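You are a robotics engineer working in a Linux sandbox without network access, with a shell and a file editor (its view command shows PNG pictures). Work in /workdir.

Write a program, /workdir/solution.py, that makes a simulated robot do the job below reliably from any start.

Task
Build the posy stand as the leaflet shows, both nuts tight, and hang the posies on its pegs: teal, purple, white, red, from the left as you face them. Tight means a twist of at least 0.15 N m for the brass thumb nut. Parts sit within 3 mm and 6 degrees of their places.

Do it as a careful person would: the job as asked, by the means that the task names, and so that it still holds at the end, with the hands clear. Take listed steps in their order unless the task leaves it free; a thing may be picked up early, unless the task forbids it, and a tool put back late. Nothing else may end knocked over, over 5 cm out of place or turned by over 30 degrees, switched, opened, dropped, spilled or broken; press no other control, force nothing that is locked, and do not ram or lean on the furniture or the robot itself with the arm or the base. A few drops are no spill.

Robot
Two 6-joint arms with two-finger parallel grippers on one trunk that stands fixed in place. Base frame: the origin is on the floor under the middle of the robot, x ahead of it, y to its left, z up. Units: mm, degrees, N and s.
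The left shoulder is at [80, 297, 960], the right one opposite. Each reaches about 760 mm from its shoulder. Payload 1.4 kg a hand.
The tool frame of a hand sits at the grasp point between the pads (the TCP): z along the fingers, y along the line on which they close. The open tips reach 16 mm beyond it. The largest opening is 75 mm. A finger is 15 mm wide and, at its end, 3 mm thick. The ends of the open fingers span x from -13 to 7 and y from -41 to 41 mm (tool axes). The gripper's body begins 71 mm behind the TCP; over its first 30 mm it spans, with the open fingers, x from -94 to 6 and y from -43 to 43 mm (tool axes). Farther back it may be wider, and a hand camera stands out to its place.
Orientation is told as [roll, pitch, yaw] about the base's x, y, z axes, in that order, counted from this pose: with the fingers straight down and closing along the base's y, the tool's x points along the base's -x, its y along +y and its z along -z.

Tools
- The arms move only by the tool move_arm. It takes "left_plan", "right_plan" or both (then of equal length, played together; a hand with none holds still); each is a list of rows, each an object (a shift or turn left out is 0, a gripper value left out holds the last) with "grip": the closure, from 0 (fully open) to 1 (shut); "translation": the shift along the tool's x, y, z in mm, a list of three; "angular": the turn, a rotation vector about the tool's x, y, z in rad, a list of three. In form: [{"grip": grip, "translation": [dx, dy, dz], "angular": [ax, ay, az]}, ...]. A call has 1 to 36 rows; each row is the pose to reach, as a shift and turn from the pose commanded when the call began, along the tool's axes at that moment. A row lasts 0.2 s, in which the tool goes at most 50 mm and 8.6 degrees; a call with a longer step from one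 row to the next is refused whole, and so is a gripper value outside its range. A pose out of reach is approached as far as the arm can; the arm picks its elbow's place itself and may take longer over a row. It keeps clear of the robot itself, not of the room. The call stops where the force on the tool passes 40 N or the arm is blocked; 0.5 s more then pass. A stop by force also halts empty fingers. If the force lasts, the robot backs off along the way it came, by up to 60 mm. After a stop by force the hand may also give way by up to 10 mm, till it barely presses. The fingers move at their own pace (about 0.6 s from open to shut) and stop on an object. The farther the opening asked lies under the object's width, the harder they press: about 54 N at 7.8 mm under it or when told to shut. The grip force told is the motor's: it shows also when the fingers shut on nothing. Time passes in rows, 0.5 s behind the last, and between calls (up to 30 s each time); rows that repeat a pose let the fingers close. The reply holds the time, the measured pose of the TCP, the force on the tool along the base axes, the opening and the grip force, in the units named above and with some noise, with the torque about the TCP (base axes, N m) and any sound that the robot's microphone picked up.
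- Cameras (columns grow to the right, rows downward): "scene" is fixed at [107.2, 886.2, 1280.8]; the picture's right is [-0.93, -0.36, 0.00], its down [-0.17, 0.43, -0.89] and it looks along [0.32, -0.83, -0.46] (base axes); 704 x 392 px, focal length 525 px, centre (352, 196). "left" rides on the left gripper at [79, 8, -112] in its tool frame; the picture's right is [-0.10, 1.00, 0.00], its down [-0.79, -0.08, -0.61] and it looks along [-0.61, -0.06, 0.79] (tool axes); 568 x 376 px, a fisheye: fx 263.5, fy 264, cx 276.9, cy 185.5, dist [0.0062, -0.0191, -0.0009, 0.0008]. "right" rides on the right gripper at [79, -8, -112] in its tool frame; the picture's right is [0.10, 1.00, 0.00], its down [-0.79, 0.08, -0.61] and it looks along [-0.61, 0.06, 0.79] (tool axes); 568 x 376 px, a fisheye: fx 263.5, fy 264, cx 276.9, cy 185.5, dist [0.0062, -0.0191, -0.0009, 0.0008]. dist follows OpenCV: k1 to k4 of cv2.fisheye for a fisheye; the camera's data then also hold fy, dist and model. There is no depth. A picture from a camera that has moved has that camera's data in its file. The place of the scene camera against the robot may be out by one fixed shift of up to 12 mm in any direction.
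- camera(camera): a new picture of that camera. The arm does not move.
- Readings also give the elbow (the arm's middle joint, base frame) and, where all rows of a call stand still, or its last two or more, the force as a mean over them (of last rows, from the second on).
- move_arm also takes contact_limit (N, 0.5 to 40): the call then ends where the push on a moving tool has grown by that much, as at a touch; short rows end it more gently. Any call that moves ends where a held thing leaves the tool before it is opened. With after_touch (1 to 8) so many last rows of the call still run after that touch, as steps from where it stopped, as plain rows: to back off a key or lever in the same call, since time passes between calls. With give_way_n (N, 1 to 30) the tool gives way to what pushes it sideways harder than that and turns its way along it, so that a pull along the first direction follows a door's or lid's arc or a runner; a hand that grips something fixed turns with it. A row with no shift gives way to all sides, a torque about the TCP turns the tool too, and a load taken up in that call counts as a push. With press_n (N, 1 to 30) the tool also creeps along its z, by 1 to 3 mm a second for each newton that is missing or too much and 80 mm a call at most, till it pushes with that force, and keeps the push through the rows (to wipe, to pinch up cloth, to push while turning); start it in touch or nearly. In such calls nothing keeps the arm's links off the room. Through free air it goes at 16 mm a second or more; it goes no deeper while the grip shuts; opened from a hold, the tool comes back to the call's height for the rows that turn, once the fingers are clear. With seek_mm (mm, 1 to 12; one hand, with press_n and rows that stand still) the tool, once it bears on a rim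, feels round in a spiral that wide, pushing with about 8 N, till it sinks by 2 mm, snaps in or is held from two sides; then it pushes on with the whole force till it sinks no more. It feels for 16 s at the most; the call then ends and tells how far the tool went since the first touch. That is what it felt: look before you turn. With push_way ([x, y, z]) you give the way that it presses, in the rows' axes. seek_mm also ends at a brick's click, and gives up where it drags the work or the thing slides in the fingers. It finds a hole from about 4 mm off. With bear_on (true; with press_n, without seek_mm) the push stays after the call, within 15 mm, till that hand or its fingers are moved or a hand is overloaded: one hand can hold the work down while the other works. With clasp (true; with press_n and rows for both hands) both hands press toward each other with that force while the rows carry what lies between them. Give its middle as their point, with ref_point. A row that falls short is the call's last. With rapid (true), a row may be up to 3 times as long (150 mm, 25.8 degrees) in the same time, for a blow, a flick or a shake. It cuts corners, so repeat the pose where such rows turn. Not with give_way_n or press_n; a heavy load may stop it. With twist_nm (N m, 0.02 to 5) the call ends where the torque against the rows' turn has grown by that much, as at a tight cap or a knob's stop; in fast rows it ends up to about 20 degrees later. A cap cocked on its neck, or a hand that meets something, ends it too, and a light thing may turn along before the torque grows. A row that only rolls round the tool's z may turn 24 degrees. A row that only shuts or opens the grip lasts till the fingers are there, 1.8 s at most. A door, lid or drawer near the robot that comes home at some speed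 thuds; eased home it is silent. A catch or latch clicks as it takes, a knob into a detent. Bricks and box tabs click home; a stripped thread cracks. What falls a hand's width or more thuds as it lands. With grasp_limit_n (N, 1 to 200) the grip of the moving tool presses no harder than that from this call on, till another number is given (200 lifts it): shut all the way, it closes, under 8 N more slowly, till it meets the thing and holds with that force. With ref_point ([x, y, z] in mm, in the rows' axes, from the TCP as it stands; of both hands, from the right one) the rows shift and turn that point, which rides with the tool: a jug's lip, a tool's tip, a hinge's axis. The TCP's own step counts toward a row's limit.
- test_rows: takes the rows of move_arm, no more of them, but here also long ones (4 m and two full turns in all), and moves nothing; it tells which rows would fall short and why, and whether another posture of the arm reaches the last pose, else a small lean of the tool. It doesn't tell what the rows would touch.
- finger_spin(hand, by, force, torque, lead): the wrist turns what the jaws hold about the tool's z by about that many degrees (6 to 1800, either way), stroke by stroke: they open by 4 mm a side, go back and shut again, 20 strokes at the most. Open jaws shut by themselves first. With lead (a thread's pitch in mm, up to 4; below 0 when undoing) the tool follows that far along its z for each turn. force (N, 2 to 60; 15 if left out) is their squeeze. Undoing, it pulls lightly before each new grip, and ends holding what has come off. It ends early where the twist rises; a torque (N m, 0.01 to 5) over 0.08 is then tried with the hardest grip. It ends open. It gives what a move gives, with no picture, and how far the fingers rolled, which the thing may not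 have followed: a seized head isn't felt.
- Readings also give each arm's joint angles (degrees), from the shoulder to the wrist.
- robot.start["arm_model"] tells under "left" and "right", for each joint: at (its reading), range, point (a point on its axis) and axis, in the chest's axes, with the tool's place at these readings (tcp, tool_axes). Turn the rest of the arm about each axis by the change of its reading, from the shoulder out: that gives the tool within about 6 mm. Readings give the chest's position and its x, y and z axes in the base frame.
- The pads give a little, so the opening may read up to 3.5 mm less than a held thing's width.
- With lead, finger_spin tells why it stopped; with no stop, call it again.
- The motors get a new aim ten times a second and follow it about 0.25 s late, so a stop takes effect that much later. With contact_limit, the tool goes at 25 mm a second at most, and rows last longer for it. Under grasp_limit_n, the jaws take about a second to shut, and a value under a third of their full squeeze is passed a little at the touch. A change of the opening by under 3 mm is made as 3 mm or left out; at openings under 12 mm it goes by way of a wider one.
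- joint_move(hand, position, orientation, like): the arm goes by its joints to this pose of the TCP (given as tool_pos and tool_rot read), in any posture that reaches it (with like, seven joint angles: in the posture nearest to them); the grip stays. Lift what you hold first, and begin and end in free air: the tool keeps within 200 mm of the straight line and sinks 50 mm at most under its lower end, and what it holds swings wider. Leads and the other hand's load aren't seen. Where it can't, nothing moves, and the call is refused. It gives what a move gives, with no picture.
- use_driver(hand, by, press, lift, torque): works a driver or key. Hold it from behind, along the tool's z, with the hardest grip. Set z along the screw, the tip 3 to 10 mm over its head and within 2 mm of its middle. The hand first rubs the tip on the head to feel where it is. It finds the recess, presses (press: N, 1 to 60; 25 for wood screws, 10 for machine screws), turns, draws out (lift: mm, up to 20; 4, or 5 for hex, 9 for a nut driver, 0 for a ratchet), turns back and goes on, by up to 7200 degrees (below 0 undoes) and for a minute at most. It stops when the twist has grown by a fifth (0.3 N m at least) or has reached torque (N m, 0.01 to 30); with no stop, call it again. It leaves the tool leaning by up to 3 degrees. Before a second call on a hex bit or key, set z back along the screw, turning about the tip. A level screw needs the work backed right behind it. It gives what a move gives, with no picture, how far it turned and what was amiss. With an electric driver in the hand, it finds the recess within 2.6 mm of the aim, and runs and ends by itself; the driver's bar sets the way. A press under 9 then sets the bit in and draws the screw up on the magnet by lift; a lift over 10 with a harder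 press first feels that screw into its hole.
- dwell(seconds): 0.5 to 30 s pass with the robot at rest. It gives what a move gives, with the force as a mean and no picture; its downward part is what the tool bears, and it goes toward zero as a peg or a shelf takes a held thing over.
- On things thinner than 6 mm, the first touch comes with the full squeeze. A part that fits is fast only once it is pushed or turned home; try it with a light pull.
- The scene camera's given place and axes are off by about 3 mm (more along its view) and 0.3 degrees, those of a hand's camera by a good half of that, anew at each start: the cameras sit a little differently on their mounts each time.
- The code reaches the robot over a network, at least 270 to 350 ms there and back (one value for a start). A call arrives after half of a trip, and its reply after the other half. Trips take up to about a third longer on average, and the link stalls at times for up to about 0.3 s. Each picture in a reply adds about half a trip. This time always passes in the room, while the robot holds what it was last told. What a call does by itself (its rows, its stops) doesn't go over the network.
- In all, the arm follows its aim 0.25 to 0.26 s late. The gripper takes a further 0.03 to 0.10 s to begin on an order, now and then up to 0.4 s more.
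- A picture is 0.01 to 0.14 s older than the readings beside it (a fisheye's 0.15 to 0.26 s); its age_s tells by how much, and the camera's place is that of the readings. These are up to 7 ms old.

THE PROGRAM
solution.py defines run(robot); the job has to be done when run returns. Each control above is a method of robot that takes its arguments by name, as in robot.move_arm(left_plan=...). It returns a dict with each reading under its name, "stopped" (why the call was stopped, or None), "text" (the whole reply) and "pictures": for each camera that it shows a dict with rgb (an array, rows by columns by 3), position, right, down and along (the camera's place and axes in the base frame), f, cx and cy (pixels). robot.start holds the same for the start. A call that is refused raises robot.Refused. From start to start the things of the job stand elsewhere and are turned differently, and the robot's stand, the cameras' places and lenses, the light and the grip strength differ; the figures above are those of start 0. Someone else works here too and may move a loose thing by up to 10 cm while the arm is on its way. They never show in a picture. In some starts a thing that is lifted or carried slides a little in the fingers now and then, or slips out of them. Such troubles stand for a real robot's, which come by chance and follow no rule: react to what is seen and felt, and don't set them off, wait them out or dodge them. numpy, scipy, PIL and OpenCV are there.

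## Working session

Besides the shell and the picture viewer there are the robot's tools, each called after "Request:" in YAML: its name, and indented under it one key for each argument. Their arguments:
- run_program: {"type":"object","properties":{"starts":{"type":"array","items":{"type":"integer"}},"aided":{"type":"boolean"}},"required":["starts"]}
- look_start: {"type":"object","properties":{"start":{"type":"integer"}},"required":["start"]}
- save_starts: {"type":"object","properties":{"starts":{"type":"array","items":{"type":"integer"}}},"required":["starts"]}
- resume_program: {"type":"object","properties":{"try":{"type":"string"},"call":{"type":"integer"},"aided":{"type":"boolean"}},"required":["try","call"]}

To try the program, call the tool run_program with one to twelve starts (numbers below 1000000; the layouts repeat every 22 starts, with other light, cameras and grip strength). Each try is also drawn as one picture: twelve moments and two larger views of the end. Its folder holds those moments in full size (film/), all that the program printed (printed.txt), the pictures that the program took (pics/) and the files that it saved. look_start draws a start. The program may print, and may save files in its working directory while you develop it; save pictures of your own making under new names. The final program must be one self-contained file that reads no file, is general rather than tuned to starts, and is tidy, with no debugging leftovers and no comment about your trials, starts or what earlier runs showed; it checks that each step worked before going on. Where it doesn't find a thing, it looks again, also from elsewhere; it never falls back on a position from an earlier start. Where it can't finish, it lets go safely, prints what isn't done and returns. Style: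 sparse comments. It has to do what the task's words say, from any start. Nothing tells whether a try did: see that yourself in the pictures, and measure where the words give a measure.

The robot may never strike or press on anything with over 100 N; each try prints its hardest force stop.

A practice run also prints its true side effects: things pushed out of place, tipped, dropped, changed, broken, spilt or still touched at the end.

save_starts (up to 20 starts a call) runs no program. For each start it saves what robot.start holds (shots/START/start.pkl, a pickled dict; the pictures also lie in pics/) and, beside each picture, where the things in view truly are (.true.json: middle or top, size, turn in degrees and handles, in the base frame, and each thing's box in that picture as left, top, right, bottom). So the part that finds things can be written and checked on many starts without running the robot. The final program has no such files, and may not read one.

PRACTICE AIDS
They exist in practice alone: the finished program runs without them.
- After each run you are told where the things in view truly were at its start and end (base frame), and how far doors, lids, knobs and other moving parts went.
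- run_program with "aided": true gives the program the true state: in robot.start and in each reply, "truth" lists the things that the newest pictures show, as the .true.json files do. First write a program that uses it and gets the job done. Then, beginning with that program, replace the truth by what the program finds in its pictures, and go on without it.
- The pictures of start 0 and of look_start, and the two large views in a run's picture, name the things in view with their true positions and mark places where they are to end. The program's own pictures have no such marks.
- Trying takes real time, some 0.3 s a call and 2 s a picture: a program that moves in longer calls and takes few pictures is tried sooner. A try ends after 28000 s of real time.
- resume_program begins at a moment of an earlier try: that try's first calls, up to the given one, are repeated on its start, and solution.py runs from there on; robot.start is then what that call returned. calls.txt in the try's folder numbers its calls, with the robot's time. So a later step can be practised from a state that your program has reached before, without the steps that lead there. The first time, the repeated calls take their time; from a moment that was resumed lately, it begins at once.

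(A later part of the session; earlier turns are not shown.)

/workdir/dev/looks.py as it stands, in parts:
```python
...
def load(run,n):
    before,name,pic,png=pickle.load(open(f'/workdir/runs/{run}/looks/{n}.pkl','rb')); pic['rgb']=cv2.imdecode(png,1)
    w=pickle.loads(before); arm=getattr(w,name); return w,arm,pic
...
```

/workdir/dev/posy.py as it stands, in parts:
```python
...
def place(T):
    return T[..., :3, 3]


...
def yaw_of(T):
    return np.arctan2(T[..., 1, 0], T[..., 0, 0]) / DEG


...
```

```bash
cd /workdir/dev; cat > bBd.py <<'E'
from bBc import *
from collections import defaultdict
G=defaultdict(list)
for r in R: G[r['run'],r['n'],r['kind'],r['rank']].append(r)
B=[]
for g in G.values():
    g.sort(key=lambda r:-r['match']); b=g[0]; b['margin']=b['match']-(g[1]['match'] if len(g)>1 else 0)
    if b['old'] and b['margin']>0.04: B.append(b)
if __name__=='__main__':
  for k in sys.argv[1].split():
    F=[r for r in B if r['kind']==k and not r['ok']]
    print(k,len([r for r in B if r['kind']==k and r['ok']]),len(F))
    for r in sorted(F,key=lambda r:-r['match']):
        if r['d'][0]<45 and r['d'][1]<15 and r['n']<15: continue
        print('  ',r['run'][-3:],r['n'],'d',np.round(r['d']),'at',place(r['P']).round(),round(yaw_of(r['P'])),*[f'{f} {r[f]:.2f}' for f in ('match','firm','weak','fill','hue')],round(r['dist']),r['colour'] or '')
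E
python3 bBd.py "base rail post posy nut" | cut -c1-150 | awk '/^[a-z]/{c=0} c++<34'
```

```text
base 131 11
   235 16 d [24.  2.] at [537.  96. 739.] 95 match 0.86 firm 0.62 weak 0.62 fill 1.00 hue 0.62 326 
   226 16 d [44.  0.] at [656. 111. 722.] 82 match 0.80 firm 0.57 weak 0.56 fill 1.00 hue 0.62 426 
   205 21 d [53.  1.] at [659. 171. 729.] 85 match 0.78 firm 0.36 weak 0.48 fill 1.00 hue 0.58 696 
rail 88 5
   220 29 d [31.  0.] at [346. 258. 750.] 84 match 0.89 firm 0.68 weak 0.72 fill 0.85 hue 0.66 515 
   206 10 d [69.  2.] at [402. -35. 737.] 89 match 0.78 firm 0.59 weak 0.10 fill 0.91 hue 0.56 384 
post 425 81
   229 21 d [37.  9.] at [324. 437. 739.] 1 match 0.99 firm 0.98 weak 0.95 fill 1.00 hue 0.51 781 
   229 21 d [29.  7.] at [322. 426. 746.] 3 match 0.99 firm 0.98 weak 0.94 fill 1.00 hue 0.51 772 
   229 21 d [28.  7.] at [322. 425. 746.] 3 match 0.99 firm 0.98 weak 0.94 fill 1.00 hue 0.51 771 
   226 21 d [24.  2.] at [451. 411. 740.] -10 match 0.98 firm 0.97 weak 0.90 fill 1.00 hue 0.51 782 
   206 21 d [24.  1.] at [372. 227. 760.] 3 match 0.98 firm 0.94 weak 0.91 fill 1.00 hue 0.46 639 
   226 21 d [24.  1.] at [449. 324. 740.] 2 match 0.97 firm 0.95 weak 0.92 fill 1.00 hue 0.51 733 
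   229 21 d [24.  4.] at [403. 340. 744.] 1 match 0.97 firm 0.94 weak 0.80 fill 1.00 hue 0.53 726 
   209 21 d [24.  1.] at [453. 446. 736.] 15 match 0.96 firm 0.93 weak 0.87 fill 1.00 hue 0.52 856 
   206 18 d [24.  2.] at [482. 280. 756.] 23 match 0.96 firm 0.90 weak 0.89 fill 0.71 hue 0.33 403 
   237 25 d [23.  3.] at [477. 286. 736.] 1 match 0.95 firm 0.84 weak 0.89 fill 1.00 hue 0.45 592 
   206 18 d [23.  2.] at [486. 281. 752.] 23 match 0.95 firm 0.87 weak 0.89 fill 0.71 hue 0.33 407 
   233 23 d [27.  4.] at [430. 440. 734.] 3 match 0.94 firm 0.93 weak 0.80 fill 1.00 hue 0.46 730 
   233 21 d [27.  3.] at [431. 440. 733.] 4 match 0.93 firm 0.92 weak 0.80 fill 1.00 hue 0.41 826 
   210 21 d [24.  2.] at [429. 389. 739.] 17 match 0.93 firm 0.91 weak 0.88 fill 1.00 hue 0.52 799 
   234 537 d [999   0] at [ 300. -451.  756.] -162 match 0.90 firm 0.72 weak 0.47 fill 1.00 hue 0.39 739 
   237 23 d [37.  2.] at [488. 287. 735.] 6 match 0.90 firm 0.72 weak 0.60 fill 1.00 hue 0.48 646 
   201 16 d [32.  1.] at [567. 269. 741.] -2 match 0.90 firm 0.71 weak 0.76 fill 1.00 hue 0.52 421 
   201 16 d [29.  1.] at [564. 269. 743.] -2 match 0.89 firm 0.71 weak 0.76 fill 1.00 hue 0.52 418 
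   203 25 d [27.  2.] at [449. 236. 737.] -4 match 0.85 firm 0.78 weak 0.71 fill 1.00 hue 0.43 537 
   224 21 d [197.  88.] at [519. 608. 738.] -95 match 0.84 firm 0.65 weak 0.44 fill 1.00 hue 0.47 852 
   221 25 d [22.  2.] at [351. 150. 747.] 6 match 0.84 firm 0.39 weak 0.50 fill 1.00 hue 0.47 436 
   224 29 d [150.  96.] at [434. -38. 748.] 92 match 0.83 firm 0.35 weak 0.27 fill 1.00 hue 0.67 370 
   224 29 d [149.  96.] at [434. -37. 747.] 92 match 0.83 firm 0.35 weak 0.27 fill 1.00 hue 0.66 371 
   229 29 d [238.  97.] at [345.  61. 752.] 102 match 0.80 firm 0.48 weak 0.50 fill 1.00 hue 0.65 426 
   210 21 d [203.  67.] at [455. 499. 762.] 86 match 0.80 firm 0.81 weak 0.60 fill 1.00 hue 0.54 931 
   235 21 d [170.  95.] at [438.  61. 755.] 94 match 0.80 firm 0.60 weak 0.36 fill 0.99 hue 0.65 574 
   235 25 d [167.  94.] at [440.  62. 751.] 93 match 0.79 firm 0.38 weak 0.45 fill 1.00 hue 0.62 421 
   201 151 d [999   0] at [ 268. -320.  772.] -147 match 0.78 firm 0.69 weak 0.40 fill 1.00 hue 0.39 720 
   226 23 d [242.  95.] at [533. 504. 766.] 87 match 0.78 firm 0.84 weak 0.69 fill 0.89 hue 0.41 868 
   201 25 d [22.  1.] at [553. 289. 741.] -2 match 0.78 firm 0.77 weak 0.61 fill 1.00 hue 0.43 640 
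   229 14 d [283.  84.] at [323. 192. 751.] -79 match 0.78 firm 0.47 weak 0.11 fill 1.00 hue 0.60 280 
   209 8 d [79.  3.] at [563. 362. 753.] 3 match 0.78 firm 0.57 weak 0.52 fill 1.00 hue 0.42 583 
   235 25 d [162.  94.] at [443.  66. 747.] 93 match 0.78 firm 0.36 weak 0.40 fill 1.00 hue 0.64 427 
posy 319 48
   235 18 d [30.  0.] at [ 301. -123.  752.] -15 match 0.99 firm 0.94 weak 0.98 fill 1.00 hue 0.54 466 white
   206 21 d [23.  0.] at [ 514. -282.  750.] -20 match 0.93 firm 0.88 weak 0.80 fill 0.89 hue 0.52 504 teal
   201 606 d [999   0] at [ 479. -232.  752.] -153 match 0.89 firm 0.79 weak 0.85 fill 1.00 hue 0.30 505 
   224 8 d [48.  0.] at [ 252. -188.  754.] 4 match 0.89 firm 0.83 weak 0.88 fill 0.97 hue 0.54 548 white
   206 31 d [23.  0.] at [ 515. -281.  751.] -20 match 0.89 firm 0.74 weak 0.66 fill 0.86 hue 0.47 387 teal
   206 29 d [23.  0.] at [ 514. -281.  752.] -20 match 0.88 firm 0.72 weak 0.66 fill 0.76 hue 0.28 328 
   200 8 d [51.  2.] at [ 306. -403.  755.] -2 match 0.87 firm 0.90 weak 0.81 fill 0.93 hue 0.52 729 purple
   235 18 d [30.  2.] at [ 273. -216.  754.] -16 match 0.87 firm 0.81 weak 0.81 fill 1.00 hue 0.55 541 purple
   201 606 d [999   0] at [ 485. -259.  746.] -178 match 0.86 firm 0.76 weak 0.81 fill 1.00 hue 0.28 511 
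   233 29 d [85. 23.] at [447. -72. 744.] 20 match 0.85 firm 0.81 weak 0.82 fill nan hue nan 322 
   208 25 d [ 90. 138.] at [527. -95. 752.] -170 match 0.79 firm 0.73 weak 0.79 fill 0.95 hue 0.98 359 
   209 760 d [276. 158.] at [ 290. -363.  750.] -161 match 0.77 firm 0.84 weak 0.78 fill 1.00 hue 0.30 717 
   235 25 d [106. 179.] at [ 538. -131.  751.] 166 match 0.76 firm 0.63 weak 0.72 fill 1.00 hue 0.98 367 
   220 29 d [ 7. 23.] at [ 514. -236.  750.] 10 match 0.76 firm 0.51 weak 0.26 fill 0.77 hue 0.57 322 
   208 207 d [ 77. 156.] at [ 402. -203.  755.] -148 match 0.75 firm 0.77 weak 0.64 fill 1.00 hue 0.31 579 
   220 25 d [109. 139.] at [579. -82. 752.] -142 match 0.75 firm 0.68 weak 0.75 fill 0.67 hue 1.00 406 
   205 21 d [ 83. 146.] at [495. -72. 749.] -159 match 0.75 firm 0.74 weak 0.69 fill 0.85 hue 0.96 448 
   208 207 d [60. 32.] at [ 332. -257.  752.] 40 match 0.74 firm 0.73 weak 0.68 fill 0.96 hue 0.35 572 
   229 102 d [ 59. 149.] at [452. -90. 744.] -148 match 0.74 firm 0.67 weak 0.70 fill 1.00 hue 0.97 366 
   233 25 d [100. 176.] at [534. -76. 751.] -179 match 0.74 firm 0.71 weak 0.75 fill 0.94 hue 0.96 364 
   220 25 d [108. 171.] at [ 592. -109.  750.] -174 match 0.74 firm 0.67 weak 0.72 fill 1.00 hue 0.99 409 
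   201 23 d [102. 173.] at [ 559. -170.  750.] -173 match 0.74 firm 0.64 weak 0.73 fill 0.86 hue 0.97 382 
   208 365 d [ 82. 136.] at [ 599. -202.  755.] -131 match 0.73 firm 0.60 weak 0.61 fill 1.00 hue 0.16 472 
   237 31 d [108. 169.] at [ 557. -164.  748.] -166 match 0.73 firm 0.71 weak 0.73 fill 0.95 hue 0.94 350 
   224 155 d [96. 78.] at [ 517. -283.  751.] 92 match 0.72 firm 0.60 weak 0.73 fill 1.00 hue 1.00 348 teal
   208 365 d [137. 149.] at [ 566. -249.  754.] -144 match 0.72 firm 0.70 weak 0.58 fill 1.00 hue 0.30 491 
   201 25 d [102. 176.] at [ 559. -173.  750.] -176 match 0.72 firm 0.74 weak 0.69 fill 1.00 hue 1.00 390 
   210 184 d [110. 156.] at [218. 164. 756.] -69 match 0.72 firm 0.66 weak 0.70 fill 1.00 hue 0.95 238 white
nut 223 60
   210 23 d [237.   0.] at [ 436. -120.  742.] 0 match 0.90 firm 0.85 weak 0.90 fill 0.99 hue 0.97 354 
   235 18 d [25.  0.] at [282.  25. 737.] 0 match 0.86 firm 0.79 weak 0.86 fill 1.00 hue 0.27 346 
   237 29 d [27.  0.] at [392. 151. 749.] 0 match 0.86 firm 0.84 weak 0.86 fill 1.00 hue 0.38 426 
   237 23 d [265.   0.] at [ 531. -174.  735.] 0 match 0.85 firm 0.80 weak 0.86 fill 1.00 hue 0.98 407 
   220 25 d [232.   0.] at [ 529. -115.  751.] 0 match 0.84 firm 0.83 weak 0.85 fill 1.00 hue 1.00 396 
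   220 31 d [117.   0.] at [337. 141. 741.] 0 match 0.84 firm 0.84 weak 0.84 fill 1.00 hue 0.59 466 
   234 31 d [401.   0.] at [437. 463. 749.] 0 match 0.83 firm 0.92 weak 0.84 fill 1.00 hue 0.51 765 
   208 23 d [201.   0.] at [501. -96. 734.] 0 match 0.83 firm 0.78 weak 0.83 fill 1.00 hue 0.98 392 
   209 29 d [206.   0.] at [471. -67. 738.] 0 match 0.83 firm 0.78 weak 0.83 fill 1.00 hue 0.97 297 
   233 14 d [272.   0.] at [480. -71. 751.] 0 match 0.82 firm 0.79 weak 0.82 fill 1.00 hue 0.98 387 
   229 14 d [191.   0.] at [ 286. -220.  743.] 0 match 0.80 firm 0.80 weak 0.81 fill 0.80 hue 0.42 514 
   210 31 d [341.   0.] at [420. 309. 763.] 0 match 0.80 firm 0.85 weak 0.81 fill 1.00 hue 0.45 618 
   208 21 d [213.   0.] at [225. 257. 751.] 0 match 0.78 firm 0.82 weak 0.80 fill 1.00 hue 0.65 594 
   226 21 d [396.   0.] at [ 690. -109.  760.] 0 match 0.78 firm 0.81 weak 0.79 fill 0.95 hue 0.52 583 
   233 23 d [292.   0.] at [504. -73. 737.] 0 match 0.78 firm 0.72 weak 0.78 fill 1.00 hue 0.97 396 
   208 207 d [293.   0.] at [ 353. -243.  737.] 0 match 0.78 firm 0.83 weak 0.79 fill 1.00 hue 0.32 594 
   226 29 d [419.   0.] at [ 720. -103.  739.] 0 match 0.77 firm 0.77 weak 0.78 fill 0.98 hue 0.54 481 
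   224 694 d [999   0] at [ 546. -251.  739.] 0 match 0.77 firm 0.78 weak 0.78 fill 1.00 hue 0.96 419 
   226 29 d [391.   0.] at [ 580. -221.  751.] 0 match 0.76 firm 0.74 weak 0.77 fill 0.81 hue 0.51 332 
   220 29 d [340.   0.] at [ 651. -109.  739.] 0 match 0.76 firm 0.73 weak 0.77 fill 0.94 hue 0.55 417 
   220 23 d [261.   0.] at [ 565. -111.  737.] 0 match 0.75 firm 0.76 weak 0.76 fill 1.00 hue 0.95 426 
   236 8 d [345.   0.] at [506. 335. 745.] 0 match 0.75 firm 0.74 weak 0.76 fill 0.98 hue 0.43 470 
   237 29 d [319.   0.] at [ 615. -165.  738.] 0 match 0.75 firm 0.66 weak 0.76 fill 0.85 hue 0.61 372 
   233 27 d [289.   0.] at [496. -78. 750.] 0 match 0.75 firm 0.70 weak 0.76 fill 0.97 hue 1.00 298 
   233 12 d [289.   0.] at [493. -82. 741.] 0 match 0.75 firm 0.76 weak 0.76 fill 1.00 hue 1.01 416 
   201 25 d [300.   0.] at [ 587. -248.  749.] 0 match 0.75 firm 0.79 weak 0.76 fill 0.38 hue 0.53 469 
   236 31 d [212.   0.] at [ 452. -187.  751.] 0 match 0.75 firm 0.66 weak 0.75 fill 1.00 hue 0.96 309 
   206 334 d [410.   0.] at [ 555. -286.  758.] 0 match 0.75 firm 0.69 weak 0.76 fill 1.00 hue 0.59 436 
   224 12 d [405.   0.] at [ 562. -331.  743.] 0 match 0.75 firm 0.79 weak 0.76 fill 0.95 hue 0.51 605 
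   201 29 d [213.   0.] at [ 538. -173.  739.] 0 match 0.74 firm 0.66 weak 0.75 fill 0.99 hue 0.96 308 
   226 31 d [238.   0.] at [454. 382. 747.] 0 match 0.74 firm 0.87 weak 0.76 fill 0.81 hue 0.43 699 
   234 29 d [214.   0.] at [396. 232. 749.] 0 match 0.74 firm 0.80 weak 0.75 fill 1.00 hue 0.58 499 
   233 21 d [289.   0.] at [499. -75. 738.] 0 match 0.74 firm 0.74 weak 0.75 fill 1.00 hue 1.01 479 
```

```bash
cd /workdir/dev; python3 - <<'E'
import json,glob
for n in (226,230,240,260,300):
    import os
    fs=sorted(glob.glob('/workdir/runs/029_start203/looks/*.json'),key=lambda f:abs(int(f.split('/')[-1][:-5])-n))
    for t in json.load(open(fs[0])):
        if 'nut' in t['name']: print(fs[0][-8:],t)
E
cat /workdir/runs/034_start203/printed.txt | head -30; cat edit.py; cat lg.sh
```

```text
229.json {'name': 'brass thumb nut', 'centre': [227.0, 91.0, 747.0], 'size': [24.0, 24.0, 14.0], 'yaw': -163.0, 'tilt': 0, 'foot_top_z': [740.0, 754.0]}
229.json {'name': 'brass thumb nut', 'centre': [291.0, 72.0, 751.0], 'size': [24.0, 24.0, 14.0], 'yaw': -15.0, 'tilt': 90, 'foot_top_z': [735.0, 767.0]}
229.json {'name': 'brass thumb nut', 'centre': [227.0, 91.0, 747.0], 'size': [24.0, 24.0, 14.0], 'yaw': -163.0, 'tilt': 0, 'foot_top_z': [740.0, 754.0]}
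229.json {'name': 'brass thumb nut', 'centre': [291.0, 72.0, 751.0], 'size': [24.0, 24.0, 14.0], 'yaw': -15.0, 'tilt': 90, 'foot_top_z': [735.0, 767.0]}
241.json {'name': 'brass thumb nut', 'centre': [227.0, 91.0, 747.0], 'size': [24.0, 24.0, 14.0], 'yaw': -163.0, 'tilt': 0, 'foot_top_z': [740.0, 754.0]}
241.json {'name': 'brass thumb nut', 'centre': [291.0, 72.0, 751.0], 'size': [24.0, 24.0, 14.0], 'yaw': -15.0, 'tilt': 90, 'foot_top_z': [735.0, 767.0]}
262.json {'name': 'brass thumb nut', 'centre': [227.0, 91.0, 747.0], 'size': [24.0, 24.0, 14.0], 'yaw': -163.0, 'tilt': 0, 'foot_top_z': [740.0, 754.0]}
262.json {'name': 'brass thumb nut', 'centre': [291.0, 72.0, 751.0], 'size': [24.0, 24.0, 14.0], 'yaw': -15.0, 'tilt': 90, 'foot_top_z': [735.0, 767.0]}
300.json {'name': 'brass thumb nut', 'centre': [227.0, 91.0, 747.0], 'size': [24.0, 24.0, 14.0], 'yaw': -163.0, 'tilt': 0, 'foot_top_z': [740.0, 754.0]}
300.json {'name': 'brass thumb nut', 'centre': [469.0, -142.0, 992.0], 'size': [24.0, 24.0, 14.0], 'yaw': -38.0, 'tilt': 89, 'foot_top_z': [976.0, 1008.0]}
[117 364] STEP fit_rail
[161 472] STEP start_nut nut 1
[188 557] STEP tighten nut 1
[300 973] SETBACK in tighten : stopped in row 29 (right hand): the held thing left the tool; the commanded pose is now the measured one
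Setback: stopped in row 29 (right hand): the held thing left the tool; the commanded pose is now the measured one
[303 979] STEP tighten nut 1
[339 1107] SETBACK in tighten : stopped in row 30 (right hand): the held thing left the tool; the commanded pose is now the measured one
Setback: stopped in row 30 (right hand): the held thing left the tool; the commanded pose is now the measured one
[347 1137] STEP tighten nut 1
[379 1251] SETBACK in tighten : stopped in row 31 (right hand): the held thing left the tool; the commanded pose is now the measured one
Setback: stopped in row 31 (right hand): the held thing left the tool; the commanded pose is now the measured one
[383 1266] STEP tighten nut 1
[435 1454] SETBACK in tighten : stopped in row 32 (right hand): the held thing left the tool; the commanded pose is now the measured one
Setback: stopped in row 32 (right hand): the held thing left the tool; the commanded pose is now the measured one
[443 1481] STEP tighten nut 1
[466 1569] SETBACK in tighten : stopped in row 18 (right hand): the held thing left the tool; the commanded pose is now the measured one
Setback: stopped in row 18 (right hand): the held thing left the tool; the commanded pose is now the measured one
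[475 1602] STEP tighten nut 1
[501 1698] SETBACK in tighten : stopped in row 18 (right hand): the held thing left the tool; the commanded pose is now the measured one
Setback: stopped in row 18 (right hand): the held thing left the tool; the commanded pose is now the measured one
[509 1732] STEP tighten nut 1
[536 1835] SETBACK in tighten : stopped in row 18 (right hand): the held thing left the tool; the commanded pose is now the measured one
Setback: stopped in row 18 (right hand): the held thing left the tool; the commanded pose is now the measured one
[540 1850] STEP tighten nut 1
[553 1898] SETBACK in tighten : stopped in row 18 (right hand): the held thing left the tool; the commanded pose is now the measured one
Setback: stopped in row 18 (right hand): the held thing left the tool; the commanded pose is now the measured one
[556 1905] STEP tighten nut 1
[579 1990] SETBACK in tighten : stopped in row 18 (right hand): the held thing left the tool; the commanded pose is now the measured one
Setback: stopped in row 18 (right hand): the held thing left the tool; the commanded pose is now the measured one
[582 1997] STEP tighten nut 1
def sub(f,a,b,n=1):
    f='/workdir/dev/src/'+f; s=open(f).read(); assert s.count(a)==n,(f,a,s.count(a)); open(f,'w').write(s.replace(a,b))
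#!/bin/bash
# lg.sh RUN from to [width]
awk -v a=$2 -v b=$3 '{split($1,x,"["); if (x[2]+0>=a && x[2]+0<=b) print}' /workdir/runs/$1/log.txt | cut -c1-${4:-170}
```

```bash
cd /workdir/dev; cat > bBe.py <<'E'
from bBc import *
from collections import defaultdict
H={'base':(.5,.8),'rail':(.5,.8),'post':(.2,.57),'posy':(.35,.65),'nut':(-1,.41)}; L={'base':320,'rail':304,'post':230,'posy':137,'nut':21}
G=defaultdict(list)
for r in R:
    b=np.int32(r['local'][:,0]/30+6.5); r['weak']=((np.bincount(b,r['w']*r['hit'])+1)/(np.bincount(b,r['w'])+1)).min()
    lo,hi=H[r['kind']]; off=max(0,lo-r['hue'],r['hue']-hi) if r['hue']==r['hue'] else 1
    r['merit']=min(r['match'],r['weak']+0.3,r['firm']+0.35,r['share'])-2*off-max(0,r['dist']-450-L[r['kind']])/500
    r['ok']=r['d'][0]<(60 if r['n']<26 and r['kind']!='nut' else 35) and r['d'][1]<15
    G[r['run'],r['n'],r['kind'],r['rank']].append(r)
B=[max(g,key=lambda r:r['merit']) for g in G.values()]
for k in H:
    A=[r for r in B if r['kind']==k]
    print(k,[(t,sum(r['ok'] and r['merit']>t for r in A),sum(not r['ok'] and r['merit']>t for r in A)) for t in (.6,.68,.72,.75,.78,.8,.85)])
    for r in A:
        if not r['ok'] and r['merit']>0.76: print('     ',r['run'][-3:],r['n'],'d',np.round(r['d']),'at',place(r['P']).round(),round(yaw_of(r['P'])),*[f'{f} {r[f]:.2f}' for f in ('merit','match','firm','weak','hue')],round(r['dist']),r['colour'] or '')
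E
python3 bBe.py
```

```text
base [(0.6, np.int64(195), np.int64(4)), (0.68, np.int64(165), np.int64(2)), (0.72, np.int64(145), np.int64(1)), (0.75, np.int64(123), np.int64(1)), (0.78, np.int64(100), np.int64(0)), (0.8, np.int64(80), np.int64(0)), (0.85, np.int64(66), np.int64(0))]
rail [(0.6, np.int64(114), np.int64(8)), (0.68, np.int64(107), np.int64(0)), (0.72, np.int64(103), np.int64(0)), (0.75, np.int64(98), np.int64(0)), (0.78, np.int64(94), np.int64(0)), (0.8, np.int64(91), np.int64(0)), (0.85, np.int64(83), np.int64(0))]
post [(0.6, np.int64(539), np.int64(81)), (0.68, np.int64(494), np.int64(30)), (0.72, np.int64(471), np.int64(21)), (0.75, np.int64(442), np.int64(12)), (0.78, np.int64(423), np.int64(2)), (0.8, np.int64(406), np.int64(1)), (0.85, np.int64(356), np.int64(1))]
      205 8 d [ 32. 178.] at [637. 402. 746.] -178 merit 0.76 match 0.79 firm 0.50 weak 0.46 hue 0.43 507 
      209 8 d [79.  3.] at [563. 362. 753.] 3 merit 0.77 match 0.78 firm 0.57 weak 0.47 hue 0.42 583 
      209 25 d [ 37. 174.] at [719. 413. 731.] -168 merit 0.79 match 0.88 firm 0.45 weak 0.57 hue 0.52 683 
      209 25 d [ 25. 175.] at [710. 403. 736.] -169 merit 0.77 match 0.91 firm 0.69 weak 0.73 hue 0.53 670 
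      209 756 d [999   0] at [992.  79. 764.] -169 merit 0.87 match 0.87 firm 0.56 weak 0.58 hue 0.41 634 
posy [(0.6, np.int64(347), np.int64(25)), (0.68, np.int64(337), np.int64(4)), (0.72, np.int64(329), np.int64(3)), (0.75, np.int64(317), np.int64(1)), (0.78, np.int64(309), np.int64(1)), (0.8, np.int64(301), np.int64(0)), (0.85, np.int64(268), np.int64(0))]
      201 606 d [999   0] at [ 479. -232.  752.] -153 merit 0.78 match 0.89 firm 0.79 weak 0.85 hue 0.30 505 
nut [(0.6, np.int64(249), np.int64(9)), (0.68, np.int64(236), np.int64(2)), (0.72, np.int64(228), np.int64(0)), (0.75, np.int64(222), np.int64(0)), (0.78, np.int64(218), np.int64(0)), (0.8, np.int64(213), np.int64(0)), (0.85, np.int64(202), np.int64(0))]
```

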